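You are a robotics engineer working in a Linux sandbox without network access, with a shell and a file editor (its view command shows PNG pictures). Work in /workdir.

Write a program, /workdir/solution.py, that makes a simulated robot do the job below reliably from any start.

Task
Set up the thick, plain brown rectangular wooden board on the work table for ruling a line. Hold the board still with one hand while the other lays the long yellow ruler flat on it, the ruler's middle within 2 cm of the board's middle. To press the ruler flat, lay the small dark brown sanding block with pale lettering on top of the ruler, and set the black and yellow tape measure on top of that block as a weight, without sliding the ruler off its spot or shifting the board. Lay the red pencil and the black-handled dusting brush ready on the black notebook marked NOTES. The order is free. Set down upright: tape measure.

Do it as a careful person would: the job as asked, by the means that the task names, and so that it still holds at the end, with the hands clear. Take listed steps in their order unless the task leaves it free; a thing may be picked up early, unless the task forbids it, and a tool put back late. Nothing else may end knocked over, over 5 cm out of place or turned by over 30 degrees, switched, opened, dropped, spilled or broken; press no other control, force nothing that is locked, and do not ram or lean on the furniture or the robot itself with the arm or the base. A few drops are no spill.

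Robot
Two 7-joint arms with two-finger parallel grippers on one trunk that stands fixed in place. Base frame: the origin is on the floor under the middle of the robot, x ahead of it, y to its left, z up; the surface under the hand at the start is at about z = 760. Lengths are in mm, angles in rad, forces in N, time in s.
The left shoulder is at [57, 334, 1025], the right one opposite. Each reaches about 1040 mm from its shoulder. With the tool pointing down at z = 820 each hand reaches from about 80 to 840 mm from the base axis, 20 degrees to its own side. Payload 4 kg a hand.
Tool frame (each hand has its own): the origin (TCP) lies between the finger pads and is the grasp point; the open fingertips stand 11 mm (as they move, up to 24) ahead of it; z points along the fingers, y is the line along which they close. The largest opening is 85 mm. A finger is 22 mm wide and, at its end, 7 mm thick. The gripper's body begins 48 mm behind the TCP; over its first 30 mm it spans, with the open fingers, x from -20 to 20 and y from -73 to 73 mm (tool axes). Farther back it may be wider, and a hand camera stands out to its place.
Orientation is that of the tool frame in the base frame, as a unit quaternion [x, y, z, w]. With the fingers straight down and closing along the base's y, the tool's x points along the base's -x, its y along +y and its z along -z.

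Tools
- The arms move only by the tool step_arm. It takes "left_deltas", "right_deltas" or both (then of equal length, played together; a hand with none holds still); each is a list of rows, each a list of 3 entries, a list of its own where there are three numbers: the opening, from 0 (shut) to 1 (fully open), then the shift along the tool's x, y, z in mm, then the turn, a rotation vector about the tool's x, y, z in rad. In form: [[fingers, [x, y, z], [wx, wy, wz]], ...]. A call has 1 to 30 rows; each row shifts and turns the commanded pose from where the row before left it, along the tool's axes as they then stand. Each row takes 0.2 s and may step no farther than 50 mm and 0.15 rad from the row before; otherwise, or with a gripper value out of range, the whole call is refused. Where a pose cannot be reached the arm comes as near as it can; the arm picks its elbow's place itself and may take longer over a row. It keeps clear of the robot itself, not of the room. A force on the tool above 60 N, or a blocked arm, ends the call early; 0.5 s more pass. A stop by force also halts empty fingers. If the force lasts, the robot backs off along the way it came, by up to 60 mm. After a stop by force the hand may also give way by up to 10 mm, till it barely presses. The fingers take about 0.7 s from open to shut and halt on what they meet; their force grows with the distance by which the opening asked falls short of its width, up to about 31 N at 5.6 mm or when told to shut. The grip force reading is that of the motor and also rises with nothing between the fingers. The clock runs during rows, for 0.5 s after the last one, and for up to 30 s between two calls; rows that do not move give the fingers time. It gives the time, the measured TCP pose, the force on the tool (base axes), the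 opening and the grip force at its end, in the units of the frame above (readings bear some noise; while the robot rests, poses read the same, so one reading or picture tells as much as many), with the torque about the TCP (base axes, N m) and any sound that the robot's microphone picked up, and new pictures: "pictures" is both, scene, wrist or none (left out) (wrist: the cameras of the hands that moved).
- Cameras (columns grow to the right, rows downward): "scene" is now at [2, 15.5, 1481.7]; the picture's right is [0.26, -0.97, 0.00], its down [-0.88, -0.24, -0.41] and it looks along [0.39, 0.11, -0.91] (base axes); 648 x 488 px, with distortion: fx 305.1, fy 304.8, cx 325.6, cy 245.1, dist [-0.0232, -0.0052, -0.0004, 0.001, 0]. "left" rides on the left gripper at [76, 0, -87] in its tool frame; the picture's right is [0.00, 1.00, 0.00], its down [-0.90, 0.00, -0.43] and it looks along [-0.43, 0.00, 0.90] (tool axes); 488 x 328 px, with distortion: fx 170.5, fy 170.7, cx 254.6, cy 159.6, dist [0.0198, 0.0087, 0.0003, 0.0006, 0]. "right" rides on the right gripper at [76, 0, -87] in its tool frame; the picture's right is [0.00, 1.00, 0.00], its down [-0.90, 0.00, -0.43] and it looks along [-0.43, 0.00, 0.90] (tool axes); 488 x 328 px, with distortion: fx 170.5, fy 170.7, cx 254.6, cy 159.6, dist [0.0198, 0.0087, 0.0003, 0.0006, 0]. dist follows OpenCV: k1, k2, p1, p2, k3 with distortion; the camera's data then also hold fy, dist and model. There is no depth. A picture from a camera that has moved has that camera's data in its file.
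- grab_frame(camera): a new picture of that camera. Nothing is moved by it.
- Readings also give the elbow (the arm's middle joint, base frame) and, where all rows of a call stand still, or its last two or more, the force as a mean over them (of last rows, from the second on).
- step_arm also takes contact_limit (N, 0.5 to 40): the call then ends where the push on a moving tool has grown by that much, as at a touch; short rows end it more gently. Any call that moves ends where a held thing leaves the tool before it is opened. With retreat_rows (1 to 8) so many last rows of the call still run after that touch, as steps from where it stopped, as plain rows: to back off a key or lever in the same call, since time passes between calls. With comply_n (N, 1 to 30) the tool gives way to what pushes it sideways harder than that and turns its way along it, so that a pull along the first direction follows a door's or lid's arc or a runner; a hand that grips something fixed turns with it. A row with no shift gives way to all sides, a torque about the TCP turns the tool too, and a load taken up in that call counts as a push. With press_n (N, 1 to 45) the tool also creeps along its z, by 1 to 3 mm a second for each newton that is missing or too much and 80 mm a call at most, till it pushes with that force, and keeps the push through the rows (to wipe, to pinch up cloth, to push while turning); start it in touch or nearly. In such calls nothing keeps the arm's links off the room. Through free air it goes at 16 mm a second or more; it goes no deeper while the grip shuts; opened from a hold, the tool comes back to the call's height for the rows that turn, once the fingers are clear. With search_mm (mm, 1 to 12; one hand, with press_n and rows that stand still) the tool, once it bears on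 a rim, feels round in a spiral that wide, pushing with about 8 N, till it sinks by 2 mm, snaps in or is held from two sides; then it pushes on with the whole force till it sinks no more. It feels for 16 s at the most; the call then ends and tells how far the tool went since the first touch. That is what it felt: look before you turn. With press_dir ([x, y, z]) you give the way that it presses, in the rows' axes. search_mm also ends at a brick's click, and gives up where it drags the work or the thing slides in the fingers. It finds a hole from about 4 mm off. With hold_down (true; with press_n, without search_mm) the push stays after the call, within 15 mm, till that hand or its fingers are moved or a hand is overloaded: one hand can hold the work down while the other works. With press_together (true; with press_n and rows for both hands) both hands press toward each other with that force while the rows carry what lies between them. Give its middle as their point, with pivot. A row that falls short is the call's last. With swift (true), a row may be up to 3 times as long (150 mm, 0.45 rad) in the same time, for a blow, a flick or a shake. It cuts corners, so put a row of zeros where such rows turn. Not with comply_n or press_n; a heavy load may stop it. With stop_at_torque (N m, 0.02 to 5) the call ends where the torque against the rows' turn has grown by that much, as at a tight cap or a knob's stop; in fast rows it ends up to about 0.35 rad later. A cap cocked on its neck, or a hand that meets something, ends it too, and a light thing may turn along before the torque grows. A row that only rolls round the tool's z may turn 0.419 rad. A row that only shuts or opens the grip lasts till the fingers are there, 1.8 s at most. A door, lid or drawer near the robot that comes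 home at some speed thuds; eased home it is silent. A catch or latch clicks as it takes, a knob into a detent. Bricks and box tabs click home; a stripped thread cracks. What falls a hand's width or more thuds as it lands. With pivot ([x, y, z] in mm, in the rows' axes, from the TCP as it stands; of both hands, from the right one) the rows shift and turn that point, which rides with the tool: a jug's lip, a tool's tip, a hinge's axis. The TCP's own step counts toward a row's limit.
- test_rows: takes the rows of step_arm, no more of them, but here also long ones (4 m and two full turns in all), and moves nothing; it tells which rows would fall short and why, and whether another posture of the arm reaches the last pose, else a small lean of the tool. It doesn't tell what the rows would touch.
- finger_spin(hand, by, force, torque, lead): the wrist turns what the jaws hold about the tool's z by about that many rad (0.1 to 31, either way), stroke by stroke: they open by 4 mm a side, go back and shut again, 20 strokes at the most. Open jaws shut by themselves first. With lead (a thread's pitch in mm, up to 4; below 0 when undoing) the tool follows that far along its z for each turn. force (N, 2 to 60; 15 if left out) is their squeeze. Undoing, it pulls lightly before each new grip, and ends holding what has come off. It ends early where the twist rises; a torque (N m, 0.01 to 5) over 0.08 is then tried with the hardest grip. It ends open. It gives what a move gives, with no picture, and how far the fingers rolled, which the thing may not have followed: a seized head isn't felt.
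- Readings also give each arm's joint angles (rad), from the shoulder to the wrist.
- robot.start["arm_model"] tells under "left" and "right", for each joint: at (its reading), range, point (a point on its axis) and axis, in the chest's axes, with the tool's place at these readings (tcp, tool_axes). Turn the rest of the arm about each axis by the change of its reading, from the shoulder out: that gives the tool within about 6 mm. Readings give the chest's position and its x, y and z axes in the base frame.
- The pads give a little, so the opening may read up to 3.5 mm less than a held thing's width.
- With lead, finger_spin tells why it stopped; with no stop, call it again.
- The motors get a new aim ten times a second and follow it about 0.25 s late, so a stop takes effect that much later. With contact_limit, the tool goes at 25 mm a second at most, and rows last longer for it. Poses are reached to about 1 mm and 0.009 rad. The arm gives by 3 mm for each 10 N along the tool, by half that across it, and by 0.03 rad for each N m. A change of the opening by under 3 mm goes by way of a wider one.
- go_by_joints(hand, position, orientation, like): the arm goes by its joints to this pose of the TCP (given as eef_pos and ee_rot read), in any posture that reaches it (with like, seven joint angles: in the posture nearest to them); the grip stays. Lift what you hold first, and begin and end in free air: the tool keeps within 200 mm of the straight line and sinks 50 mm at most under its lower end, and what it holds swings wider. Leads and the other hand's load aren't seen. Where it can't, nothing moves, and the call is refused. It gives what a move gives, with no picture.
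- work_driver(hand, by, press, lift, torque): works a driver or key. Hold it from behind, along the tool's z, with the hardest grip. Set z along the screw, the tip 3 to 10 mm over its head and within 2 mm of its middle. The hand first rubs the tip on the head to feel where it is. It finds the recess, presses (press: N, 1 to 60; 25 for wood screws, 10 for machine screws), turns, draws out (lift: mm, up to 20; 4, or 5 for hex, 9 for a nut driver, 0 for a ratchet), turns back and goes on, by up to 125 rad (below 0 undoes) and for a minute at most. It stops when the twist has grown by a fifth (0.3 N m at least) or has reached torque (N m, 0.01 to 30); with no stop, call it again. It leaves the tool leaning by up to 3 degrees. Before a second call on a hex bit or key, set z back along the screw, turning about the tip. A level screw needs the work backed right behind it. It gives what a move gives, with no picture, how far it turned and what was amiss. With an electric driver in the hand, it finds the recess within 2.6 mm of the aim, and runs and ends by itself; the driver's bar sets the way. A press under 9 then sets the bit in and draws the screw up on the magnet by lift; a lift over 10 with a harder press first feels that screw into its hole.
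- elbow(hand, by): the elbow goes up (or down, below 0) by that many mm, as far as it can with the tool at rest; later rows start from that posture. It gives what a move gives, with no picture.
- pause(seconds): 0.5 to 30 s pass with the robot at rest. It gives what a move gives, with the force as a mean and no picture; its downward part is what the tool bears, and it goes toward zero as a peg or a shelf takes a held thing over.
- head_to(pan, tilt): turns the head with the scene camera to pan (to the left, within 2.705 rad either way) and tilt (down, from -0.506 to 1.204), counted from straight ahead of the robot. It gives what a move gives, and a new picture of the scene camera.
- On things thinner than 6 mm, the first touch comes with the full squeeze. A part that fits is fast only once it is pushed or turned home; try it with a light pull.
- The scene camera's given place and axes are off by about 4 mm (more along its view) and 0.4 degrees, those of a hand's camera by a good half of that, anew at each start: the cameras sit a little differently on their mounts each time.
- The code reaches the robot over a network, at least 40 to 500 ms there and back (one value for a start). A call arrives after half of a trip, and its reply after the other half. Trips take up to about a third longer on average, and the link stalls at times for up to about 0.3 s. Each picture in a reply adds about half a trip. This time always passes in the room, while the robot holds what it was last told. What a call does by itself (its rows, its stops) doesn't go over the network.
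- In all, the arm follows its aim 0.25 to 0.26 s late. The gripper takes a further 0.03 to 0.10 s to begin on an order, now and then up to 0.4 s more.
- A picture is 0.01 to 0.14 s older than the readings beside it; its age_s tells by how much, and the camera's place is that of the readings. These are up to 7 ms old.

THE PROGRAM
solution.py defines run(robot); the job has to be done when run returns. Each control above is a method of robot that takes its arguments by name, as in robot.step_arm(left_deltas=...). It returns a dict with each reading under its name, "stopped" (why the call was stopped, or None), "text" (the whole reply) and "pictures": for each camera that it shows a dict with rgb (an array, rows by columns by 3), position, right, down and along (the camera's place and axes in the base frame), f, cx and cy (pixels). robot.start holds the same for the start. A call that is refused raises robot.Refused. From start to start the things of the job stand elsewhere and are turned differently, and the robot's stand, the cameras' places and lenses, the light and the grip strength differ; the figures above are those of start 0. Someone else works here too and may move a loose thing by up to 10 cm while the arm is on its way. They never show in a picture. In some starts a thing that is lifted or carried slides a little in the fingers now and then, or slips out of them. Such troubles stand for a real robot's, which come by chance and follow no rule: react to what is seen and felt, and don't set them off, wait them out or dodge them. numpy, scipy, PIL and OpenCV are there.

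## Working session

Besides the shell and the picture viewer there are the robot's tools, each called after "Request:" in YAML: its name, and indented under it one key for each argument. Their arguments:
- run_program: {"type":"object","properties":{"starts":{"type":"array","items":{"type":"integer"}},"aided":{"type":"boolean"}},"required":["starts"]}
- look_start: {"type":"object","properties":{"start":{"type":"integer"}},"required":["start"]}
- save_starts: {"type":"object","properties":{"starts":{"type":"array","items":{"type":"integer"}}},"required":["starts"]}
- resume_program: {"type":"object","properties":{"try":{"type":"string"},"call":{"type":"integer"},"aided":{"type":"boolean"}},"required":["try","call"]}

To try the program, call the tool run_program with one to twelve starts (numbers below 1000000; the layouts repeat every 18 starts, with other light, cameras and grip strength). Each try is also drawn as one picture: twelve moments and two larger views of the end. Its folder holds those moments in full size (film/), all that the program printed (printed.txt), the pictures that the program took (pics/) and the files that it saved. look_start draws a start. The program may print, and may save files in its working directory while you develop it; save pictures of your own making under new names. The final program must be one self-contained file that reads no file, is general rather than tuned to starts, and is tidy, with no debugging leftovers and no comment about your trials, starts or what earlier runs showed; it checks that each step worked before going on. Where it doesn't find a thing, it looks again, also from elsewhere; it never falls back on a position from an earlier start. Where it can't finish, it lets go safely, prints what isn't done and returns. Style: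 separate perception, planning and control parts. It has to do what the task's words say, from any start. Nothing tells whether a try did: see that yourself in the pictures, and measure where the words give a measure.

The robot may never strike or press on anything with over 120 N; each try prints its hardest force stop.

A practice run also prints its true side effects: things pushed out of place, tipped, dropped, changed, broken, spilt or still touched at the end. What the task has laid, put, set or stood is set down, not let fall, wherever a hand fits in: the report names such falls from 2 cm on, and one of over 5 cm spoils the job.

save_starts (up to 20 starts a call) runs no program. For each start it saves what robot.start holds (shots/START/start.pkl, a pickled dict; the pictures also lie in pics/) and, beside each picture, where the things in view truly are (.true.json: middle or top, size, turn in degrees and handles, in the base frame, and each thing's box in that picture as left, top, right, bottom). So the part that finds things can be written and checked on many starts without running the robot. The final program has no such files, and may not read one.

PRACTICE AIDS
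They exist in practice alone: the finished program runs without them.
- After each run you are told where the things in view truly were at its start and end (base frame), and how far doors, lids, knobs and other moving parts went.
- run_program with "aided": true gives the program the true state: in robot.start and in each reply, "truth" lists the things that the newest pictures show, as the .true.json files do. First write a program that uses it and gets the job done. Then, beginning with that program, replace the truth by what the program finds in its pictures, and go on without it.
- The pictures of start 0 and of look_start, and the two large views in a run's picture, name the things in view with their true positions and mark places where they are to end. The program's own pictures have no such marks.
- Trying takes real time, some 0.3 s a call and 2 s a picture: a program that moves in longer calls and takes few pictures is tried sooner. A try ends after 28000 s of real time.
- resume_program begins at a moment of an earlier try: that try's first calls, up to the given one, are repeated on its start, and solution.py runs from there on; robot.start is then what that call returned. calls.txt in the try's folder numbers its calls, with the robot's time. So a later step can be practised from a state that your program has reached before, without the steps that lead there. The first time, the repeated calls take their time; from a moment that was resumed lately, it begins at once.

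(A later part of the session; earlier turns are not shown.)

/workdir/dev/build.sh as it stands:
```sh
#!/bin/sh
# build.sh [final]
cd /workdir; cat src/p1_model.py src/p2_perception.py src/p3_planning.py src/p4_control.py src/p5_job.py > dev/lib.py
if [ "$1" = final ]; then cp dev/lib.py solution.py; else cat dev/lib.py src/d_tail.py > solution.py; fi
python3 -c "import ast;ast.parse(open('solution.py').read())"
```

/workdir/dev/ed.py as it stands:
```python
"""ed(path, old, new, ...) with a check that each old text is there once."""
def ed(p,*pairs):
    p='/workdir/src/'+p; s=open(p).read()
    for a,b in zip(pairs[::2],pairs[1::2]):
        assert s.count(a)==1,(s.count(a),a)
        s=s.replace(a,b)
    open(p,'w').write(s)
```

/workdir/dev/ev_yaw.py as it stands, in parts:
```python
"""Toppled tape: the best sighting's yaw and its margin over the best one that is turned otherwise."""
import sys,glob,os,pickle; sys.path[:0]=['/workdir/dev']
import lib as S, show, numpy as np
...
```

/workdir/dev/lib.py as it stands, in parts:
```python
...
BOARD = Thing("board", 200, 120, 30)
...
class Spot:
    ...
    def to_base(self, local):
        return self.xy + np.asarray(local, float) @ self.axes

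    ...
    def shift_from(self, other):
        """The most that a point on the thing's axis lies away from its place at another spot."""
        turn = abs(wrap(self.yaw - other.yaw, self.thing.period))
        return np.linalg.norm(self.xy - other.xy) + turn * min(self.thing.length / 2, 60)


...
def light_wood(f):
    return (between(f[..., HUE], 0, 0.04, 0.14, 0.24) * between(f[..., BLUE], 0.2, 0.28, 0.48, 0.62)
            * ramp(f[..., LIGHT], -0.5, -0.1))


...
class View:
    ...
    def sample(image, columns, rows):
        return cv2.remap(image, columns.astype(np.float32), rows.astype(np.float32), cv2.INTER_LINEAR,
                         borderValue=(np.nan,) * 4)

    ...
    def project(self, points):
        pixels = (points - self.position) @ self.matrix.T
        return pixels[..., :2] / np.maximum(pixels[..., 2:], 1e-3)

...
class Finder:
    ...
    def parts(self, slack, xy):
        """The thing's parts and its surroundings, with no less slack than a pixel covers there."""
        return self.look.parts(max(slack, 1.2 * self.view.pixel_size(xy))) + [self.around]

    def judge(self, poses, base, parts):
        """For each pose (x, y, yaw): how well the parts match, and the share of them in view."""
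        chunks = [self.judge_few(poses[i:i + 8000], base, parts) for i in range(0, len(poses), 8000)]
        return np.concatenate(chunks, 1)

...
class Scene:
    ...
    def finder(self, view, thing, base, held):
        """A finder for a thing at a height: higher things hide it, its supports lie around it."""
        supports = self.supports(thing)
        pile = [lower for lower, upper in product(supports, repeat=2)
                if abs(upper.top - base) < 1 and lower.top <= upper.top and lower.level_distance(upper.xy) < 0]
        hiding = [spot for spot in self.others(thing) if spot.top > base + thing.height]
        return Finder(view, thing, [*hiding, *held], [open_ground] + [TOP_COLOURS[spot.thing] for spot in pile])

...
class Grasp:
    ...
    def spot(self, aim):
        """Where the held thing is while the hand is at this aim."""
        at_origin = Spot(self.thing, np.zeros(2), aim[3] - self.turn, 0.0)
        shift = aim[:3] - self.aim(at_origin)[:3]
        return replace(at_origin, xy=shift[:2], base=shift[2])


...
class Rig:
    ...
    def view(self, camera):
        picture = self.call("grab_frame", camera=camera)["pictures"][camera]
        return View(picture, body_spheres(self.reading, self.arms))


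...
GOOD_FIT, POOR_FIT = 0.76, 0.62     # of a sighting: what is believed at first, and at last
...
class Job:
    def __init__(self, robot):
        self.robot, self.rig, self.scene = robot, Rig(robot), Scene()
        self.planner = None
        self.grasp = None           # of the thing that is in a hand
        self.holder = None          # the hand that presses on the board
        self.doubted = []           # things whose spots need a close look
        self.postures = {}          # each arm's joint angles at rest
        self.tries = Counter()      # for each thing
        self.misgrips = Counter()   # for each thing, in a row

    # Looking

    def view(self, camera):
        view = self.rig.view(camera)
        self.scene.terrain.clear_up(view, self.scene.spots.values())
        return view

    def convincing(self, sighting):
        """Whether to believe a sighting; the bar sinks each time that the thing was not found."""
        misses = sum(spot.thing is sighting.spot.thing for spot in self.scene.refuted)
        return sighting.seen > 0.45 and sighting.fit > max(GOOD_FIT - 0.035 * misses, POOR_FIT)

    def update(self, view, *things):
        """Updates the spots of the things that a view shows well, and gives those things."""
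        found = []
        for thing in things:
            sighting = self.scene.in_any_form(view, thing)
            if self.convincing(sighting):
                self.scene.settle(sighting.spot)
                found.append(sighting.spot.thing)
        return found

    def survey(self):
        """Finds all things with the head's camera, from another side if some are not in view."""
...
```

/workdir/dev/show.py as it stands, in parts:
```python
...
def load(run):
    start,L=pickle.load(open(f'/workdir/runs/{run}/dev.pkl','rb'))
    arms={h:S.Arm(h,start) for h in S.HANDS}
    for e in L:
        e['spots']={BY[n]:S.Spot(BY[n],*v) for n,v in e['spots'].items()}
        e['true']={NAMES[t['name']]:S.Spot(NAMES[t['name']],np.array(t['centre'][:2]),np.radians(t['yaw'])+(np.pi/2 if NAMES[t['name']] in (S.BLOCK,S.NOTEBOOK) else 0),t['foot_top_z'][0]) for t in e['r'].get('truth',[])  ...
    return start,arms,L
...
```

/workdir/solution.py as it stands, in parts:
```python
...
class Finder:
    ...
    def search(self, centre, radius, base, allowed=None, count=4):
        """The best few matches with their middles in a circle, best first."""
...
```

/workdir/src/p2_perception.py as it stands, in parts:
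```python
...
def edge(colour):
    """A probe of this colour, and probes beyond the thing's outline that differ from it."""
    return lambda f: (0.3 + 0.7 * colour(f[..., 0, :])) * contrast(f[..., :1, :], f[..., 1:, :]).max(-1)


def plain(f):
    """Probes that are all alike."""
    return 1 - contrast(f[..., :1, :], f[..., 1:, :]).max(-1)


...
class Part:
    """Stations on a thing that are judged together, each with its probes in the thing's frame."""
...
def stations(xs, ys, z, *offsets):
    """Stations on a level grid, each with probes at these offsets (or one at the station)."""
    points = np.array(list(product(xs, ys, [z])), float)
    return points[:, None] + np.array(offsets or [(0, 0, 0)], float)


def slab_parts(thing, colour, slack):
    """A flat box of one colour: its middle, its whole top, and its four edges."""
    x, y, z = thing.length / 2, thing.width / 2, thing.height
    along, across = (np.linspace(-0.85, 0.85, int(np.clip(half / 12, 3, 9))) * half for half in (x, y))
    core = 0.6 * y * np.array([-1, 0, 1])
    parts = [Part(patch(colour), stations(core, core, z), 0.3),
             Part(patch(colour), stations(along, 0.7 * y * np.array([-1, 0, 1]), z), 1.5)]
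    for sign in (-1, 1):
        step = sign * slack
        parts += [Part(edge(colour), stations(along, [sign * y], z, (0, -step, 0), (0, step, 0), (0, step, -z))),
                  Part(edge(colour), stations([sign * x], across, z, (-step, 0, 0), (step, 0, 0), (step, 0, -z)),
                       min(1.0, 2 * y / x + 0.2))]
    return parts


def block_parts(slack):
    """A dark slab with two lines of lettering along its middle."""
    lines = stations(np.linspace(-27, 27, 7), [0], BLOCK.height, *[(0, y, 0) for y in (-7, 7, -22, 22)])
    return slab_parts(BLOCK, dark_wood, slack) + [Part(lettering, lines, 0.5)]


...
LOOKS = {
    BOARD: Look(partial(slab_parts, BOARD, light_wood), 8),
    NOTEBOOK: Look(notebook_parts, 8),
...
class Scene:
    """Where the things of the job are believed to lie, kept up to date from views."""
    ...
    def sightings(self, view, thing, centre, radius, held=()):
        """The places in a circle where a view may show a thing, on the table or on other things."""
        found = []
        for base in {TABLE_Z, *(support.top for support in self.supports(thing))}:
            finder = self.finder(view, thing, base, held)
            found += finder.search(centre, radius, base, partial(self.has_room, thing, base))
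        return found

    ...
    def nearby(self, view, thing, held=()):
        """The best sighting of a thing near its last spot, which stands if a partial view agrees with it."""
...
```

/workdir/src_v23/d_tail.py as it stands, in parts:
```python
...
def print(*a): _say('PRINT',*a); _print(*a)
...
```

View /workdir/view/a.png

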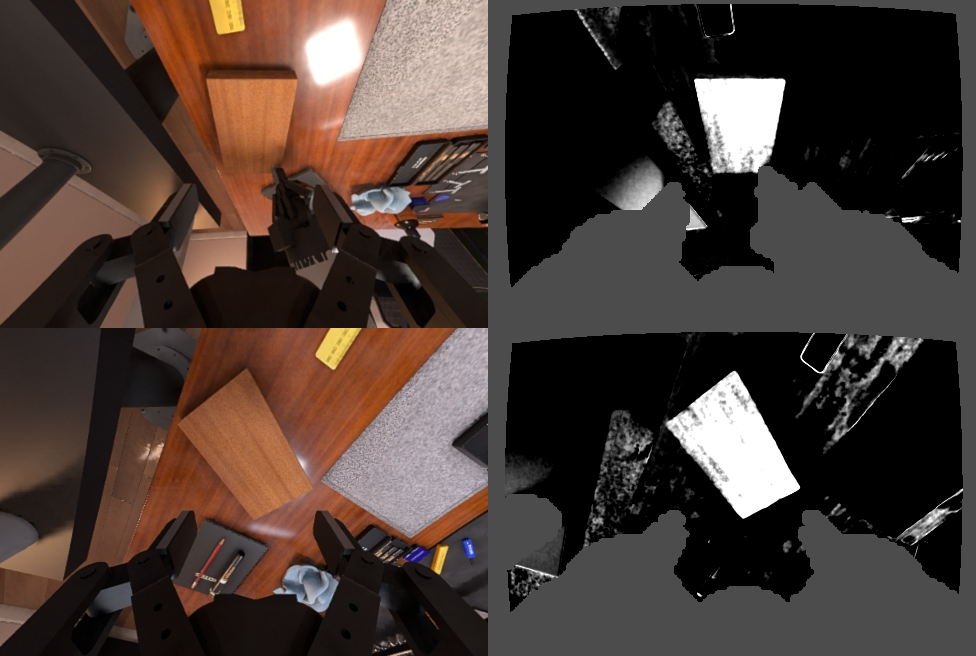

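```bash
cd /workdir && cat > dev/ev_board.py <<'E'
"""Board in the head's pictures of all runs: true score against the best false one; and close fits."""
import sys,glob,os; sys.path[:0]=['/workdir/dev']
import lib as S, show, numpy as np
res=[];close=[]
for d in sorted(glob.glob('/workdir/runs/02[3-6]_*')+glob.glob('/workdir/runs/032_*')):
    if not os.path.exists(d+'/dev.pkl'): continue
    run=os.path.basename(d); start,arms,L=show.load(run); n=0
    for i,e in enumerate(L):
        if S.BOARD not in e['true']: continue
        tr=e['true'][S.BOARD]
        if i==0 and e['camera']=='scene':
            r=S.Scene().sightings(show.view(e,arms),S.BOARD,np.array([450.,50]),800)
            a=max([s.score for s in r if s.spot.shift_from(tr)<25],default=0); b=max([s.score for s in r if s.spot.shift_from(tr)>=60],default=0)
            res.append((a-b,a,b,run))
        elif e['camera']!='scene' and not e['held'] and np.hypot(*(tr.xy-e['r'][e['camera']+'_eef_pos'][:2]))<90 and n<3:
            n+=1; sc=S.Scene(); sc.spots=dict(e['spots']); s=sc.nearby(show.view(e,arms),S.BOARD)
            close.append((s.fit,s.seen,s.spot.shift_from(tr),run,i))
print(len(res),'head: least margins',[(round(a,2),round(b,2),r) for m,a,b,r in sorted(res)[:4]],'mean',np.mean([r[1:3] for r in res],0).round(2))
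print(len(close),'close: least fits',[(round(c[0],2),round(c[2]),*c[3:]) for c in sorted(close)[:4]],'err mean/max',np.mean([c[2] for c in close]).round(1),np.max([c[2] for c in close]).round(1))
E
python3 dev/ev_board.py | sed 's/np.float..//g'; python3 - <<'E'
import sys; sys.path[:0]=['/workdir/dev']
from ed import ed
ed('p2_perception.py',
'''def plain(f):''','''def faint_edge(colour):
    """The like, where it is enough that a probe beyond the outline lacks the colour."""
    return lambda f: np.maximum(edge(colour)(f), colour(f[..., 0, :]) - colour(f[..., 1:, :]).min(-1))


def plain(f):''',
"def slab_parts(thing, colour, slack):","def slab_parts(thing, colour, slack, rim=edge):",
"Part(edge(colour), stations(along,","Part(rim(colour), stations(along,",
"Part(edge(colour), stations([sign * x]","Part(rim(colour), stations([sign * x]",
"partial(slab_parts, BOARD, light_wood)","partial(slab_parts, BOARD, light_wood, rim=faint_edge)")
ed('p5_job.py',
"""        self.misgrips = Counter()   # for each thing, in a row
""","""        self.misgrips = Counter()   # for each thing, in a row
        self.misses = Counter()     # for each thing, the close looks that did not show it well
""",
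"""        misses = sum(spot.thing is sighting.spot.thing for spot in self.scene.refuted)
        return sighting.seen > 0.45 and sighting.fit > max(GOOD_FIT - 0.035 * misses, POOR_FIT)
""","""        bar = max(GOOD_FIT - 0.035 * self.misses[sighting.spot.thing], POOR_FIT)
        return sighting.seen > 0.45 and sighting.fit > bar
""",
"""                found.append(sighting.spot.thing)
""","""                found.append(sighting.spot.thing)
            else:
                self.misses[sighting.spot.thing] += 1
""")
E
dev/build.sh; python3 dev/ev_board.py | sed 's/np.float..//g'
```

```text
22 head: least margins [((0.81), (0.61), '023_start12'), ((0.85), (0.63), '026_start205'), ((0.82), (0.59), '032_start213'), ((0.88), (0.63), '026_start200')] mean [0.89 0.29]
59 close: least fits [((0.75), 1, '032_start211', 16), ((0.75), 1, '032_start211', 15), ((0.77), 2, '026_start205', 13), ((0.77), 1, '032_start205', 13)] err mean/max 2.8 5.2
22 head: least margins [((0.81), (0.62), '023_start12'), ((0.82), (0.6), '032_start213'), ((0.87), (0.64), '026_start205'), ((0.97), (0.67), '032_start212')] mean [0.9  0.23]
59 close: least fits [((0.75), 1, '032_start211', 16), ((0.76), 2, '032_start211', 15), ((0.79), 5, '026_start207', 15), ((0.8), 5, '026_start205', 13)] err mean/max 2.9 5.2
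```

```bash
cd /workdir && cat > /tmp/c.py <<'E'
import sys; sys.path[:0]=['/workdir/dev']
import lib as S, show, numpy as np
np.set_printoptions(suppress=True,precision=2,linewidth=200)
for a in sys.argv[1:]:
    run,i=a.split(':'); start,arms,L=show.load(run); e=L[int(i)]; v=show.view(e,arms)
    sc=S.Scene(); sc.spots=dict(e['spots']); s=sc.nearby(v,S.BOARD); b=s.spot; f=sc.finder(v,S.BOARD,b.base,())
    print(a,round(s.score,2),[t['size'] for t in e['r']['truth'] if 'mahog' in t['name']],np.array([f.judge(np.array([[*b.xy,b.yaw]]),b.base,[q])[0,0] for q in f.parts(2.5,b.xy)]))
    d=np.arange(-8,9,2)
    for name,pts in (('-y',[[(x,-60-k) for x in range(-70,71,20)] for k in d]),('+y',[[(x,60+k) for x in range(-70,71,20)] for k in d]),('-x',[[(-100-k,y) for y in range(-40,41,20)] for k in d]),('+x',[[(100+k,y) for y in range(-40,41,20)] for k in d])):
        p=b.to_base(np.array(pts,float)); u=v.project(np.dstack([p,np.full(p.shape[:2],790.)]))
        print(' ',name,np.nanmean(S.light_wood(v.sample(v.features,u[...,0],u[...,1])),1))
E
python3 /tmp/c.py 032_start211:15 032_start208:15 026_start207:15
```

```text
032_start211:15 0.76 [[200.0, 120.0, 30.0]] [0.94 0.98 0.68 0.26 0.66 0.83 0.85]
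  -y [1.   1.   0.82 0.48 0.15 0.   0.   0.   0.  ]
  +y [0.84 0.81 0.71 0.4  0.02 0.   0.   0.   0.  ]
  -x [1.   0.98 0.32 0.   0.   0.   0.   0.   0.  ]
  +x [0.93 0.91 0.87 0.6  0.   0.   0.   0.   0.  ]
032_start208:15 0.74 [[200.0, 120.0, 30.0]] [0.9  0.92 0.82 0.24 0.57 1.   0.94]
  -y [0.83 0.81 0.78 0.62 0.06 0.   0.   0.   0.  ]
  +y [0.68 0.6  0.51 0.29 0.02 0.   0.   0.   0.  ]
  -x [0.48 0.34 0.16 0.03 0.   0.   0.   0.   0.  ]
  +x [1.   0.99 0.99 0.9  0.22 0.07 0.02 0.   0.  ]
026_start207:15 0.75 [[200.0, 120.0, 30.0]] [0.91 0.88 0.96 0.89 0.49 0.5  0.75]
  -y [0.99 1.   1.   0.99 0.58 0.04 0.04 0.03 0.03]
  +y [0.4  0.35 0.29 0.27 0.05 0.   0.01 0.01 0.  ]
  -x [0.91 0.85 0.89 0.76 0.   0.   0.   0.   0.  ]
  +x [0.73 0.68 0.53 0.06 0.   0.   0.   0.   0.  ]
```

```bash
cd /workdir && python3 - <<'E'
import sys; sys.path[:0]=['/workdir/dev']
from ed import ed
ed('p2_perception.py',
'''def faint_edge(colour):
    """The like, where it is enough that a probe beyond the outline lacks the colour."""
    return lambda f: np.maximum(edge(colour)(f), colour(f[..., 0, :]) - colour(f[..., 1:, :]).min(-1))


''','',
"def slab_parts(thing, colour, slack, rim=edge):","def slab_parts(thing, colour, slack):",
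"Part(rim(colour), stations(along,","Part(edge(colour), stations(along,",
"Part(rim(colour), stations([sign * x]","Part(edge(colour), stations([sign * x]",
"partial(slab_parts, BOARD, light_wood, rim=faint_edge)","board_parts",
'''def block_parts(slack):''','''def board_parts(slack):
    """A light slab whose top looks a little smaller than the box around it."""
    return slab_parts(replace(BOARD, length=BOARD.length - 3, width=BOARD.width - 2), light_wood, slack + 1)


def block_parts(slack):''')
E
dev/build.sh; python3 dev/ev_board.py | sed 's/np.float..//g'; python3 /tmp/c.py 032_start208:15 | head -1;  cat runs/026*/log.txt runs/032*/log.txt | grep " near " | awk '{for(i=1;i<=NF;i++) {if($i=="near") n=$(i+1); if($i=="seen") s=$(i+1); if($i=="fit") f=$(i+1)}; if (s>0.45) {c[n]++; if (f<0.78) l[n]++}} END{for(k in c) print k,c[k],l[k]+0}'
```

```text
22 head: least margins [((0.82), (0.62), '023_start12'), ((0.92), (0.66), '026_start205'), ((0.92), (0.66), '032_start205'), ((0.94), (0.65), '026_start200')] mean [0.92 0.27]
59 close: least fits [((0.81), 3, '026_start205', 13), ((0.82), 3, '032_start205', 13), ((0.85), 6, '026_start207', 15), ((0.85), 3, '032_start211', 16)] err mean/max 3.0 6.2
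032_start208:15 0.74 [[200.0, 120.0, 30.0]] [0.91 0.91 0.86 0.2  0.67 1.   0.94]
tape 208 1
pencil 112 0
board 183 23
ruler 149 11
notebo 96 0
sandin 145 4
dustin 81 0
```

```bash
cd /workdir && dev/build.sh && python3 dev/mock.py 0 0 3 12 2>&1 | tail -6 | cut -c1-200; dev/build.sh final; cp -r src src_v24; awk 'length>120' solution.py; python3 - <<'E'
import ast,re,collections
s=open('/workdir/solution.py').read(); t=ast.parse(s)
names=set()
for n in ast.walk(t):
    if isinstance(n,(ast.FunctionDef,ast.ClassDef)): names.add(n.name)
    elif isinstance(n,ast.Name) and isinstance(n.ctx,ast.Store): names.add(n.id)
    elif isinstance(n,ast.Attribute) and isinstance(n.ctx,ast.Store): names.add(n.attr)
    elif isinstance(n,ast.alias): names.add(n.asname or n.name)
c=collections.Counter(re.findall(r'\w+',s))
print('used once:',[n for n in names if c[n]<2])
print([l for l in s.split('\n') if re.search(r'truth|pickle|open\(|debug|TODO|trial|start \d',l)])
E
wc -l solution.py; md5sum solution.py
```

```text
Done.
0 OK clock 151 cpu 5 least gap 57
Done.
3 OK clock 184 cpu 11 least gap 46
Done.
12 OK clock 174 cpu 10 least gap 38
used once: []
[]
1870 solution.py
7126b0d40d12b9338e7c377c1e774d05  solution.py
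```

Request:
run_program:
  starts: [1000,1001,1002,1003,1004,1005,1006,1007,1008,1009]

```text
start 1000: the program ran to its end; ended at 253 s after 105 calls; force stops 0; side effects: none; picture: runs/033_start1000/film.png
truly, at the start (base frame, mm): ruler middle [309.0, 332.0, 761.0], turned -90.0 degrees; mahogany blank middle [385.0, 44.0, 775.0], turned 81.0 degrees; sanding block middle [885.0, -430.0, 766.0], turned -86.0 degrees; tape measure middle [439.0, 317.0, 793.0], turned -107.0 degrees; pencil middle [299.0, -206.0, 764.0], turned -94.0 degrees; notebook middle [490.0, -216.0, 766.0], turned 33.0 degrees; dusting brush middle [747.0, 7.0, 771.0], turned -15.0 degrees; long hex key middle [735.0, 183.0, 766.0], turned -67.0 degrees; wrench case lid middle [720.0, 207.0, 765.0], turned to 180.0 degrees (shut 0.0, open 180.0); guitar pick middle [719.0, 213.0, 764.0], turned -85.0 degrees; oil spray button middle [760.0, -300.0, 877.0], slid to -0.0 (shut 0.0, open 5.0); long hex bit middle [775.0, 180.0, 783.0], turned -90.0 degrees; microfibre cloth middle [691.0, -244.0, 778.0], its own corners [[621.0, -185.0, 793.0], [637.0, -317.0, 763.0], [778.0, -259.0, 777.0], [742.0, -193.0, 786.0]], 43% lying open; long hex bit middle [783.0, 180.0, 783.0], turned -90.0 degrees; long hex bit middle [791.0, 180.0, 783.0], turned -90.0 degrees; sanitiser lid middle [704.0, 324.0, 781.0], turned to -0.0 degrees (shut 0.0, open 100.0)
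truly, at the end (base frame, mm): ruler middle [385.0, 38.0, 791.0], turned -98.0 degrees; mahogany blank middle [385.0, 44.0, 775.0], turned 81.0 degrees; sanding block middle [386.0, 41.0, 799.0], turned -8.0 degrees; tape measure middle [384.0, 42.0, 839.0], turned -97.0 degrees; pencil middle [467.0, -217.0, 777.0], turned -57.0 degrees; notebook middle [490.0, -216.0, 766.0], turned 33.0 degrees; dusting brush middle [518.0, -203.0, 784.0], turned -58.0 degrees
truly, parts that move: wrench case lid turns from 0 (shut) to 180 (open) degrees: 180 at the start, 180 to 180 on the way, 180 at the end; oil spray button slides from 0 (shut) to 5 (open) mm: -0 at the start, -0 to -0 on the way, -0 at the end; sanitiser lid turns from 0 (shut) to 100 (open) degrees: -0 at the start, -0 to -0 on the way, -0 at the end; winder chuck turns from 0 (shut) to 360 (open) degrees: -0 at the start, -0 to -0 on the way, -0 at the end; file case lid turns from 0 (shut) to 180 (open) degrees: 180 at the start, 180 to 180 on the way, 180 at the end; sanitiser start button slides from 0 (shut) to 1 (open) mm: -0 at the start, -0 to -0 on the way, -0 at the end; sixth tuning peg turns from 0 (shut) to 360 (open) degrees: 0 at the start, 0 to 0 on the way, 0 at the end; fifth tuning peg turns from 0 (shut) to 360 (open) degrees: 0 at the start, 0 to 0 on the way, 0 at the end
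Done.

start 1001: the program ran to its end; ended at 572 s after 264 calls; force stops 0; side effects: none; picture: runs/033_start1001/film.png
truly, at the start (base frame, mm): ruler middle [427.0, 482.0, 761.0], turned -90.0 degrees; mahogany blank middle [309.0, 38.0, 775.0], turned -1.0 degrees; sanding block middle [785.0, -380.0, 766.0], turned -86.0 degrees; tape measure middle [369.0, 193.0, 793.0], turned 30.0 degrees; pencil middle [217.0, -165.0, 764.0], turned 94.0 degrees; notebook middle [370.0, -250.0, 766.0], turned -164.0 degrees; dusting brush middle [647.0, 57.0, 771.0], turned -15.0 degrees; oil spray button middle [661.0, -250.0, 877.0], slid to -0.0 (shut 0.0, open 5.0); long hex key middle [635.0, 233.0, 766.0], turned -67.0 degrees; fretboard oil bottle middle [661.0, -250.0, 813.0], turned 175.0 degrees; microfibre cloth middle [591.0, -194.0, 778.0], its own corners [[521.0, -135.0, 793.0], [537.0, -267.0, 763.0], [679.0, -208.0, 777.0], [642.0, -143.0, 786.0]], 43% lying open; wrench case lid middle [620.0, 257.0, 765.0], turned to 180.0 degrees (shut 0.0, open 180.0); long hex bit middle [675.0, 230.0, 783.0], turned -90.0 degrees; long hex bit middle [683.0, 230.0, 783.0], turned -90.0 degrees; guitar pick middle [619.0, 264.0, 764.0], turned -85.0 degrees; long hex bit middle [691.0, 230.0, 783.0], turned -90.0 degrees
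truly, at the end (base frame, mm): ruler middle [309.0, 37.0, 791.0], turned -180.0 degrees; mahogany blank middle [309.0, 38.0, 775.0], turned -1.0 degrees; sanding block middle [309.0, 40.0, 799.0], turned -90.0 degrees; tape measure middle [310.0, 39.0, 839.0], turned 0.0 degrees; pencil middle [335.0, -262.0, 777.0], turned 107.0 degrees; notebook middle [370.0, -250.0, 766.0], turned -164.0 degrees; dusting brush middle [397.0, -250.0, 784.0], turned -74.0 degrees; bench tuner middle [510.0, 875.0, 777.0], turned -82.0 degrees
truly, parts that move: oil spray button slides from 0 (shut) to 5 (open) mm: -0 at the start, -0 to -0 on the way, -0 at the end; wrench case lid turns from 0 (shut) to 180 (open) degrees: 180 at the start, 180 to 180 on the way, 180 at the end; winder chuck turns from 0 (shut) to 360 (open) degrees: -0 at the start, -0 to -0 on the way, -0 at the end; sanitiser lid turns from 0 (shut) to 100 (open) degrees: -0 at the start, -0 to -0 on the way, -0 at the end; file case lid turns from 0 (shut) to 180 (open) degrees: 180 at the start, 180 to 180 on the way, 180 at the end; sanitiser start button slides from 0 (shut) to 1 (open) mm: -0 at the start, -0 to -0 on the way, -0 at the end; winder trigger slides from 0 (shut) to 4 (open) mm: -0 at the start, -0 to -0 on the way, -0 at the end; sixth tuning peg turns from 0 (shut) to 360 (open) degrees: 0 at the start, 0 to 0 on the way, 0 at the end
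Setback: the ruler slipped out of the fingers.
Setback: the ruler slipped out of the fingers.
Setback: the fingers met the ruler.
Setback: the fingers met the ruler.
Setback: the ruler slipped out of the fingers.
Done.

start 1002: the program ran to its end; ended at 264 s after 129 calls; force stops 0; side effects: none; picture: runs/033_start1002/film.png
truly, at the start (base frame, mm): ruler middle [297.0, 269.0, 761.0], turned -90.0 degrees; mahogany blank middle [416.0, 136.0, 775.0], turned 78.0 degrees; sanding block middle [885.0, -330.0, 766.0], turned -86.0 degrees; tape measure middle [361.0, 355.0, 793.0], turned -68.0 degrees; pencil middle [296.0, -44.0, 764.0], turned -102.0 degrees; notebook middle [466.0, -194.0, 766.0], turned -111.0 degrees; dusting brush middle [747.0, 107.0, 771.0], turned -15.0 degrees; oil spray button middle [760.0, -200.0, 877.0], slid to -0.0 (shut 0.0, open 5.0); microfibre cloth middle [691.0, -144.0, 778.0], its own corners [[621.0, -85.0, 793.0], [637.0, -217.0, 763.0], [778.0, -159.0, 777.0], [742.0, -93.0, 786.0]], 43% lying open; long hex key middle [735.0, 283.0, 766.0], turned -67.0 degrees; wrench case lid middle [720.0, 307.0, 765.0], turned to 180.0 degrees (shut 0.0, open 180.0); guitar pick middle [719.0, 313.0, 764.0], turned -85.0 degrees; fretboard oil bottle middle [760.0, -200.0, 813.0], turned 175.0 degrees; long hex bit middle [775.0, 280.0, 783.0], turned -90.0 degrees; long hex bit middle [783.0, 280.0, 783.0], turned -90.0 degrees; long hex bit middle [791.0, 280.0, 783.0], turned -90.0 degrees
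truly, at the end (base frame, mm): ruler middle [415.0, 135.0, 791.0], turned -102.0 degrees; mahogany blank middle [416.0, 136.0, 775.0], turned 78.0 degrees; sanding block middle [413.0, 137.0, 799.0], turned -13.0 degrees; tape measure middle [413.0, 140.0, 839.0], turned -103.0 degrees; pencil middle [468.0, -171.0, 777.0], turned -21.0 degrees; notebook middle [466.0, -194.0, 766.0], turned -111.0 degrees; dusting brush middle [462.0, -225.0, 784.0], turned -21.0 degrees
truly, parts that move: oil spray button slides from 0 (shut) to 5 (open) mm: -0 at the start, -0 to -0 on the way, -0 at the end; wrench case lid turns from 0 (shut) to 180 (open) degrees: 180 at the start, 180 to 180 on the way, 180 at the end; sanitiser lid turns from 0 (shut) to 100 (open) degrees: -0 at the start, -0 to -0 on the way, -0 at the end; winder chuck turns from 0 (shut) to 360 (open) degrees: -0 at the start, -0 to -0 on the way, -0 at the end; sanitiser start button slides from 0 (shut) to 1 (open) mm: -0 at the start, -0 to -0 on the way, -0 at the end; file case lid turns from 0 (shut) to 180 (open) degrees: 180 at the start, 180 to 180 on the way, 180 at the end; sixth tuning peg turns from 0 (shut) to 360 (open) degrees: 0 at the start, 0 to 0 on the way, 0 at the end; fifth tuning peg turns from 0 (shut) to 360 (open) degrees: 0 at the start, 0 to 0 on the way, 0 at the end
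Setback: the notebook has moved.
Done.

start 1003: the program ran to its end; ended at 372 s after 187 calls; force stops 0; side effects: none; picture: runs/033_start1003/film.png
truly, at the start (base frame, mm): ruler middle [438.0, 380.0, 761.0], turned -90.0 degrees; mahogany blank middle [414.0, 67.0, 775.0], turned 153.0 degrees; sanding block middle [885.0, -330.0, 766.0], turned -86.0 degrees; tape measure middle [310.0, 242.0, 793.0], turned -59.0 degrees; pencil middle [350.0, -141.0, 764.0], turned 90.0 degrees; notebook middle [473.0, -196.0, 766.0], turned -180.0 degrees; dusting brush middle [747.0, 107.0, 771.0], turned -15.0 degrees; oil spray button middle [760.0, -200.0, 877.0], slid to -0.0 (shut 0.0, open 5.0); microfibre cloth middle [691.0, -144.0, 778.0], its own corners [[621.0, -85.0, 793.0], [637.0, -217.0, 763.0], [778.0, -159.0, 777.0], [742.0, -93.0, 786.0]], 43% lying open; fretboard oil bottle middle [760.0, -200.0, 813.0], turned 175.0 degrees; parts box lid middle [810.0, -188.0, 783.0], turned -84.0 degrees; wax block middle [838.0, -215.0, 770.0], turned -90.0 degrees; file case lid middle [721.0, -12.0, 763.0], turned to 180.0 degrees (shut 0.0, open 180.0); guitar pick middle [870.0, -181.0, 763.0], turned -30.0 degrees; radius gauge middle [852.0, -138.0, 765.0], turned 5.0 degrees; long hex key middle [735.0, 283.0, 766.0], turned -67.0 degrees
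truly, at the end (base frame, mm): ruler middle [416.0, 69.0, 791.0], turned -28.0 degrees; mahogany blank middle [414.0, 67.0, 775.0], turned 153.0 degrees; sanding block middle [419.0, 70.0, 799.0], turned -117.0 degrees; tape measure middle [414.0, 75.0, 839.0], turned -28.0 degrees; pencil middle [446.0, -201.0, 777.0], turned 91.0 degrees; notebook middle [473.0, -196.0, 766.0], turned -180.0 degrees; dusting brush middle [499.0, -199.0, 784.0], turned -90.0 degrees
truly, parts that move: oil spray button slides from 0 (shut) to 5 (open) mm: -0 at the start, -0 to -0 on the way, -0 at the end; file case lid turns from 0 (shut) to 180 (open) degrees: 180 at the start, 180 to 180 on the way, 180 at the end; sanitiser lid turns from 0 (shut) to 100 (open) degrees: -0 at the start, -0 to -0 on the way, -0 at the end; wrench case lid turns from 0 (shut) to 180 (open) degrees: 180 at the start, 180 to 180 on the way, 180 at the end; winder chuck turns from 0 (shut) to 360 (open) degrees: -0 at the start, -0 to -0 on the way, -0 at the end; winder trigger slides from 0 (shut) to 4 (open) mm: -0 at the start, -0 to -0 on the way, -0 at the end; sanitiser start button slides from 0 (shut) to 1 (open) mm: -0 at the start, -0 to -0 on the way, -0 at the end; fourth tuning peg turns from 0 (shut) to 360 (open) degrees: 0 at the start, 0 to 0 on the way, 0 at the end
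Setback: the notebook has moved.
Setback: the pencil has moved.
Setback: the fingers met the pencil.
Setback: the fingers met the pencil.
Done.

start 1004: the program ran to its end; ended at 261 s after 130 calls; force stops 0; side effects: none; picture: runs/033_start1004/film.png
truly, at the start (base frame, mm): ruler middle [430.0, 577.0, 761.0], turned -90.0 degrees; mahogany blank middle [380.0, 80.0, 775.0], turned -90.0 degrees; sanding block middle [835.0, -330.0, 766.0], turned -86.0 degrees; tape measure middle [416.0, 261.0, 793.0], turned -180.0 degrees; pencil middle [267.0, 153.0, 764.0], turned -99.0 degrees; notebook middle [365.0, -170.0, 766.0], turned 39.0 degrees; dusting brush middle [697.0, 107.0, 771.0], turned -15.0 degrees; oil spray button middle [710.0, -200.0, 877.0], slid to -0.0 (shut 0.0, open 5.0); microfibre cloth middle [641.0, -144.0, 778.0], its own corners [[571.0, -85.0, 793.0], [587.0, -217.0, 763.0], [728.0, -159.0, 777.0], [692.0, -93.0, 786.0]], 43% lying open; fretboard oil bottle middle [710.0, -200.0, 813.0], turned 175.0 degrees; file case lid middle [671.0, -12.0, 763.0], turned to 180.0 degrees (shut 0.0, open 180.0); parts box lid middle [760.0, -188.0, 783.0], turned -84.0 degrees; small parts box middle [760.0, -188.0, 770.0], turned -84.0 degrees; wrench case lid middle [670.0, 307.0, 765.0], turned to 180.0 degrees (shut 0.0, open 180.0); nut file middle [714.0, -17.0, 766.0], turned -89.0 degrees; guitar pick middle [669.0, 313.0, 764.0], turned -85.0 degrees
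truly, at the end (base frame, mm): ruler middle [381.0, 79.0, 791.0], turned -90.0 degrees; mahogany blank middle [380.0, 80.0, 775.0], turned -90.0 degrees; sanding block middle [381.0, 76.0, 799.0], turned 1.0 degrees; tape measure middle [379.0, 84.0, 839.0], turned 91.0 degrees; pencil middle [390.0, -142.0, 777.0], turned -51.0 degrees; notebook middle [365.0, -170.0, 766.0], turned 39.0 degrees; dusting brush middle [350.0, -187.0, 784.0], turned -51.0 degrees
truly, parts that move: oil spray button slides from 0 (shut) to 5 (open) mm: -0 at the start, -0 to -0 on the way, -0 at the end; file case lid turns from 0 (shut) to 180 (open) degrees: 180 at the start, 180 to 180 on the way, 180 at the end; wrench case lid turns from 0 (shut) to 180 (open) degrees: 180 at the start, 180 to 180 on the way, 180 at the end; sanitiser lid turns from 0 (shut) to 100 (open) degrees: -0 at the start, -0 to -0 on the way, -0 at the end; winder chuck turns from 0 (shut) to 360 (open) degrees: -0 at the start, -0 to -0 on the way, -0 at the end; winder trigger slides from 0 (shut) to 4 (open) mm: -0 at the start, -0 to -0 on the way, -0 at the end; sanitiser start button slides from 0 (shut) to 1 (open) mm: -0 at the start, -0 to -0 on the way, -0 at the end; sixth tuning peg turns from 0 (shut) to 360 (open) degrees: 0 at the start, 0 to 0 on the way, 0 at the end
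Setback: the sanding block has moved.
Done.

start 1005: the program ran to its end; ended at 243 s after 113 calls; force stops 0; side effects: none; picture: runs/033_start1005/film.png
truly, at the start (base frame, mm): ruler middle [316.0, 375.0, 761.0], turned -90.0 degrees; mahogany blank middle [377.0, 90.0, 775.0], turned 149.0 degrees; sanding block middle [885.0, -330.0, 766.0], turned -86.0 degrees; tape measure middle [428.0, 314.0, 793.0], turned -171.0 degrees; pencil middle [420.0, -60.0, 764.0], turned 0.0 degrees; notebook middle [451.0, -203.0, 766.0], turned -105.0 degrees; dusting brush middle [747.0, 107.0, 771.0], turned -15.0 degrees; oil spray button middle [760.0, -200.0, 877.0], slid to -0.0 (shut 0.0, open 5.0); wrench case lid middle [720.0, 307.0, 765.0], turned to 180.0 degrees (shut 0.0, open 180.0); guitar pick middle [719.0, 313.0, 764.0], turned -85.0 degrees; long hex key middle [735.0, 283.0, 766.0], turned -67.0 degrees; microfibre cloth middle [691.0, -144.0, 778.0], its own corners [[621.0, -85.0, 793.0], [637.0, -217.0, 763.0], [778.0, -159.0, 777.0], [742.0, -93.0, 786.0]], 43% lying open; sanitiser lid middle [704.0, 424.0, 781.0], turned to -0.0 degrees (shut 0.0, open 100.0); long hex bit middle [775.0, 280.0, 783.0], turned -90.0 degrees; sanitiser box middle [707.0, 424.0, 765.0], turned -90.0 degrees; long hex bit middle [783.0, 280.0, 783.0], turned -90.0 degrees
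truly, at the end (base frame, mm): ruler middle [423.0, 128.0, 791.0], turned -32.0 degrees; mahogany blank middle [421.0, 126.0, 775.0], turned 147.0 degrees; sanding block middle [423.0, 128.0, 799.0], turned -122.0 degrees; tape measure middle [425.0, 128.0, 839.0], turned 148.0 degrees; pencil middle [442.0, -230.0, 777.0], turned -15.0 degrees; notebook middle [451.0, -203.0, 766.0], turned -105.0 degrees; dusting brush middle [464.0, -179.0, 784.0], turned -14.0 degrees
truly, parts that move: oil spray button slides from 0 (shut) to 5 (open) mm: -0 at the start, -0 to -0 on the way, -0 at the end; wrench case lid turns from 0 (shut) to 180 (open) degrees: 180 at the start, 180 to 180 on the way, 180 at the end; sanitiser lid turns from 0 (shut) to 100 (open) degrees: -0 at the start, -0 to -0 on the way, -0 at the end; winder chuck turns from 0 (shut) to 360 (open) degrees: -0 at the start, -0 to -0 on the way, -0 at the end; file case lid turns from 0 (shut) to 180 (open) degrees: 180 at the start, 180 to 180 on the way, 180 at the end; sanitiser start button slides from 0 (shut) to 1 (open) mm: -0 at the start, -0 to -0 on the way, -0 at the end; first tuning peg turns from 0 (shut) to 360 (open) degrees: 0 at the start, 0 to 0 on the way, 0 at the end; sixth tuning peg turns from 0 (shut) to 360 (open) degrees: 0 at the start, 0 to 0 on the way, 0 at the end
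Setback: the board has moved.
Done.

start 1006: the program ran to its end; ended at 349 s after 152 calls; force stops 0; side effects: none; picture: runs/033_start1006/film.png
truly, at the start (base frame, mm): ruler middle [278.0, 337.0, 761.0], turned -90.0 degrees; mahogany blank middle [380.0, 130.0, 775.0], turned -90.0 degrees; sanding block middle [835.0, -280.0, 766.0], turned -86.0 degrees; tape measure middle [373.0, 286.0, 793.0], turned -83.0 degrees; pencil middle [360.0, -3.0, 764.0], turned -177.0 degrees; notebook middle [442.0, -152.0, 766.0], turned 82.0 degrees; dusting brush middle [697.0, 157.0, 771.0], turned -15.0 degrees; oil spray button middle [711.0, -150.0, 877.0], slid to -0.0 (shut 0.0, open 5.0); microfibre cloth middle [641.0, -94.0, 778.0], its own corners [[571.0, -35.0, 793.0], [587.0, -167.0, 763.0], [729.0, -108.0, 777.0], [692.0, -43.0, 786.0]], 43% lying open; fretboard oil bottle middle [711.0, -150.0, 813.0], turned 175.0 degrees; wrench case lid middle [670.0, 357.0, 765.0], turned to 180.0 degrees (shut 0.0, open 180.0); long hex key middle [685.0, 333.0, 766.0], turned -67.0 degrees; guitar pick middle [669.0, 364.0, 764.0], turned -85.0 degrees; long hex bit middle [725.0, 330.0, 783.0], turned -90.0 degrees; long hex bit middle [733.0, 330.0, 783.0], turned -90.0 degrees; parts box lid middle [760.0, -138.0, 783.0], turned -84.0 degrees
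truly, at the end (base frame, mm): ruler middle [418.0, 128.0, 791.0], turned -91.0 degrees; mahogany blank middle [416.0, 129.0, 775.0], turned -90.0 degrees; sanding block middle [422.0, 125.0, 799.0], turned -1.0 degrees; tape measure middle [420.0, 129.0, 839.0], turned -90.0 degrees; pencil middle [447.0, -174.0, 777.0], turned 173.0 degrees; notebook middle [442.0, -152.0, 766.0], turned 82.0 degrees; dusting brush middle [455.0, -124.0, 784.0], turned -8.0 degrees
truly, parts that move: oil spray button slides from 0 (shut) to 5 (open) mm: -0 at the start, -0 to -0 on the way, -0 at the end; wrench case lid turns from 0 (shut) to 180 (open) degrees: 180 at the start, 180 to 180 on the way, 180 at the end; file case lid turns from 0 (shut) to 180 (open) degrees: 180 at the start, 180 to 180 on the way, 180 at the end; sanitiser lid turns from 0 (shut) to 100 (open) degrees: -0 at the start, -0 to -0 on the way, -0 at the end; winder chuck turns from 0 (shut) to 360 (open) degrees: -0 at the start, -0 to -0 on the way, -0 at the end; sanitiser start button slides from 0 (shut) to 1 (open) mm: -0 at the start, -0 to -0 on the way, -0 at the end; winder trigger slides from 0 (shut) to 4 (open) mm: -0 at the start, -0 to -0 on the way, -0 at the end; sixth tuning peg turns from 0 (shut) to 360 (open) degrees: 0 at the start, 0 to 0 on the way, 0 at the end
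Setback: the board has moved.
Setback: the ruler slipped out of the fingers.
Done.

start 1007: the program ran to its end; ended at 341 s after 151 calls; force stops 0; side effects: none; picture: runs/033_start1007/film.png
truly, at the start (base frame, mm): ruler middle [259.0, 567.0, 761.0], turned -90.0 degrees; mahogany blank middle [258.0, 194.0, 775.0], turned 77.0 degrees; sanding block middle [785.0, -330.0, 766.0], turned -86.0 degrees; tape measure middle [347.0, 408.0, 793.0], turned -54.0 degrees; pencil middle [245.0, 39.0, 764.0], turned -170.0 degrees; notebook middle [274.0, -187.0, 766.0], turned -80.0 degrees; dusting brush middle [647.0, 107.0, 771.0], turned -15.0 degrees; oil spray button middle [660.0, -200.0, 877.0], slid to -0.0 (shut 0.0, open 5.0); wrench case lid middle [620.0, 307.0, 765.0], turned to 180.0 degrees (shut 0.0, open 180.0); guitar pick middle [619.0, 313.0, 764.0], turned -85.0 degrees; long hex key middle [635.0, 283.0, 766.0], turned -67.0 degrees; sanitiser lid middle [604.0, 424.0, 781.0], turned to -0.0 degrees (shut 0.0, open 100.0); long hex bit middle [675.0, 280.0, 783.0], turned -90.0 degrees; sanitiser start button middle [632.0, 426.0, 787.0], slid to -0.0 (shut 0.0, open 1.0); microfibre cloth middle [591.0, -144.0, 778.0], its own corners [[521.0, -85.0, 793.0], [537.0, -217.0, 763.0], [678.0, -159.0, 777.0], [642.0, -93.0, 786.0]], 43% lying open; long hex bit middle [683.0, 280.0, 783.0], turned -90.0 degrees
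truly, at the end (base frame, mm): ruler middle [262.0, 194.0, 791.0], turned -102.0 degrees; mahogany blank middle [258.0, 194.0, 775.0], turned 77.0 degrees; sanding block middle [262.0, 193.0, 799.0], turned -12.0 degrees; tape measure middle [268.0, 190.0, 839.0], turned -102.0 degrees; pencil middle [276.0, -160.0, 777.0], turned -168.0 degrees; notebook middle [274.0, -187.0, 766.0], turned -80.0 degrees; dusting brush middle [285.0, -214.0, 784.0], turned 11.0 degrees; bench tuner middle [510.0, 925.0, 777.0], turned -82.0 degrees
truly, parts that move: oil spray button slides from 0 (shut) to 5 (open) mm: -0 at the start, -0 to -0 on the way, -0 at the end; wrench case lid turns from 0 (shut) to 180 (open) degrees: 180 at the start, 180 to 180 on the way, 180 at the end; sanitiser lid turns from 0 (shut) to 100 (open) degrees: -0 at the start, -0 to -0 on the way, -0 at the end; sanitiser start button slides from 0 (shut) to 1 (open) mm: -0 at the start, -0 to -0 on the way, -0 at the end; winder chuck turns from 0 (shut) to 360 (open) degrees: -0 at the start, -0 to -0 on the way, -0 at the end; file case lid turns from 0 (shut) to 180 (open) degrees: 180 at the start, 180 to 180 on the way, 180 at the end; winder trigger slides from 0 (shut) to 4 (open) mm: -0 at the start, -0 to -0 on the way, -0 at the end; tuner power button slides from 0 (shut) to 2 (open) mm: -0 at the start, -0 to -0 on the way, -0 at the end
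Setback: the ruler slipped out of the fingers.
Done.

start 1008: the program ran to its end; ended at 267 s after 118 calls; force stops 0; side effects: none; picture: runs/033_start1008/film.png
truly, at the start (base frame, mm): ruler middle [226.0, 494.0, 761.0], turned -90.0 degrees; mahogany blank middle [309.0, 138.0, 775.0], turned -85.0 degrees; sanding block middle [785.0, -280.0, 766.0], turned -86.0 degrees; tape measure middle [368.0, 338.0, 793.0], turned -111.0 degrees; pencil middle [403.0, -4.0, 764.0], turned -169.0 degrees; notebook middle [362.0, -157.0, 766.0], turned 61.0 degrees; dusting brush middle [647.0, 157.0, 771.0], turned -15.0 degrees; oil spray button middle [661.0, -150.0, 877.0], slid to -0.0 (shut 0.0, open 5.0); microfibre cloth middle [591.0, -94.0, 778.0], its own corners [[521.0, -35.0, 793.0], [537.0, -167.0, 763.0], [679.0, -108.0, 777.0], [642.0, -43.0, 786.0]], 43% lying open; fretboard oil bottle middle [661.0, -150.0, 813.0], turned 175.0 degrees; parts box lid middle [710.0, -138.0, 783.0], turned -84.0 degrees; small parts box middle [710.0, -138.0, 770.0], turned -84.0 degrees; file case lid middle [621.0, 38.0, 763.0], turned to 180.0 degrees (shut 0.0, open 180.0); file case middle [679.0, 38.0, 766.0], turned -90.0 degrees; nut file middle [664.0, 33.0, 766.0], turned -89.0 degrees; gauge wallet middle [730.0, -22.0, 761.0], turned -90.0 degrees
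truly, at the end (base frame, mm): ruler middle [306.0, 138.0, 791.0], turned -86.0 degrees; mahogany blank middle [309.0, 138.0, 775.0], turned -85.0 degrees; sanding block middle [304.0, 136.0, 799.0], turned 5.0 degrees; tape measure middle [301.0, 142.0, 839.0], turned -85.0 degrees; pencil middle [377.0, -133.0, 777.0], turned 152.0 degrees; notebook middle [362.0, -157.0, 766.0], turned 61.0 degrees; dusting brush middle [358.0, -181.0, 784.0], turned -29.0 degrees; winder chuck middle [604.0, 546.0, 785.0], turned to -0.0 degrees (shut 0.0, open 360.0); grey table runner middle [587.0, 520.0, 761.0], turned -93.0 degrees
truly, parts that move: oil spray button slides from 0 (shut) to 5 (open) mm: -0 at the start, -0 to -0 on the way, -0 at the end; file case lid turns from 0 (shut) to 180 (open) degrees: 180 at the start, 180 to 180 on the way, 180 at the end; winder chuck turns from 0 (shut) to 360 (open) degrees: -0 at the start, -0 to -0 on the way, -0 at the end; wrench case lid turns from 0 (shut) to 180 (open) degrees: 180 at the start, 180 to 180 on the way, 180 at the end; sanitiser lid turns from 0 (shut) to 100 (open) degrees: -0 at the start, -0 to -0 on the way, -0 at the end; sanitiser start button slides from 0 (shut) to 1 (open) mm: -0 at the start, -0 to -0 on the way, -0 at the end; fifth tuning peg turns from 0 (shut) to 360 (open) degrees: 0 at the start, 0 to 0 on the way, 0 at the end; fourth tuning peg turns from 0 (shut) to 360 (open) degrees: 0 at the start, 0 to 0 on the way, 0 at the end
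Done.

start 1009: the program ran to its end; ended at 248 s after 105 calls; force stops 0; side effects: none; picture: runs/033_start1009/film.png
truly, at the start (base frame, mm): ruler middle [418.0, 381.0, 761.0], turned -90.0 degrees; mahogany blank middle [469.0, 110.0, 775.0], turned 96.0 degrees; sanding block middle [885.0, -430.0, 766.0], turned -86.0 degrees; tape measure middle [338.0, 209.0, 793.0], turned -166.0 degrees; pencil middle [384.0, -145.0, 764.0], turned 2.0 degrees; notebook middle [434.0, -281.0, 766.0], turned -107.0 degrees; dusting brush middle [747.0, 7.0, 771.0], turned -15.0 degrees; wrench case lid middle [720.0, 207.0, 765.0], turned to 180.0 degrees (shut 0.0, open 180.0); long hex key middle [735.0, 183.0, 766.0], turned -67.0 degrees; guitar pick middle [719.0, 213.0, 764.0], turned -85.0 degrees; long hex bit middle [775.0, 180.0, 783.0], turned -90.0 degrees; sanitiser lid middle [704.0, 324.0, 781.0], turned to -0.0 degrees (shut 0.0, open 100.0); long hex bit middle [783.0, 180.0, 783.0], turned -90.0 degrees; oil spray button middle [760.0, -300.0, 877.0], slid to -0.0 (shut 0.0, open 5.0); long hex bit middle [791.0, 180.0, 783.0], turned -90.0 degrees; sanitiser box middle [707.0, 324.0, 765.0], turned -90.0 degrees
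truly, at the end (base frame, mm): ruler middle [469.0, 111.0, 791.0], turned -84.0 degrees; mahogany blank middle [469.0, 110.0, 775.0], turned 96.0 degrees; sanding block middle [470.0, 110.0, 799.0], turned 7.0 degrees; tape measure middle [468.0, 114.0, 839.0], turned -83.0 degrees; pencil middle [425.0, -307.0, 777.0], turned -17.0 degrees; notebook middle [434.0, -281.0, 766.0], turned -107.0 degrees; dusting brush middle [449.0, -259.0, 784.0], turned -17.0 degrees
truly, parts that move: wrench case lid turns from 0 (shut) to 180 (open) degrees: 180 at the start, 180 to 180 on the way, 180 at the end; sanitiser lid turns from 0 (shut) to 100 (open) degrees: -0 at the start, -0 to -0 on the way, -0 at the end; oil spray button slides from 0 (shut) to 5 (open) mm: -0 at the start, -0 to -0 on the way, -0 at the end; winder chuck turns from 0 (shut) to 360 (open) degrees: -0 at the start, -0 to -0 on the way, -0 at the end; file case lid turns from 0 (shut) to 180 (open) degrees: 180 at the start, 180 to 180 on the way, 180 at the end; sanitiser start button slides from 0 (shut) to 1 (open) mm: -0 at the start, -0 to -0 on the way, -0 at the end; sixth tuning peg turns from 0 (shut) to 360 (open) degrees: 0 at the start, 0 to 0 on the way, 0 at the end; fourth tuning peg turns from 0 (shut) to 360 (open) degrees: 0 at the start, 0 to 0 on the way, 0 at the end
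Done.
```

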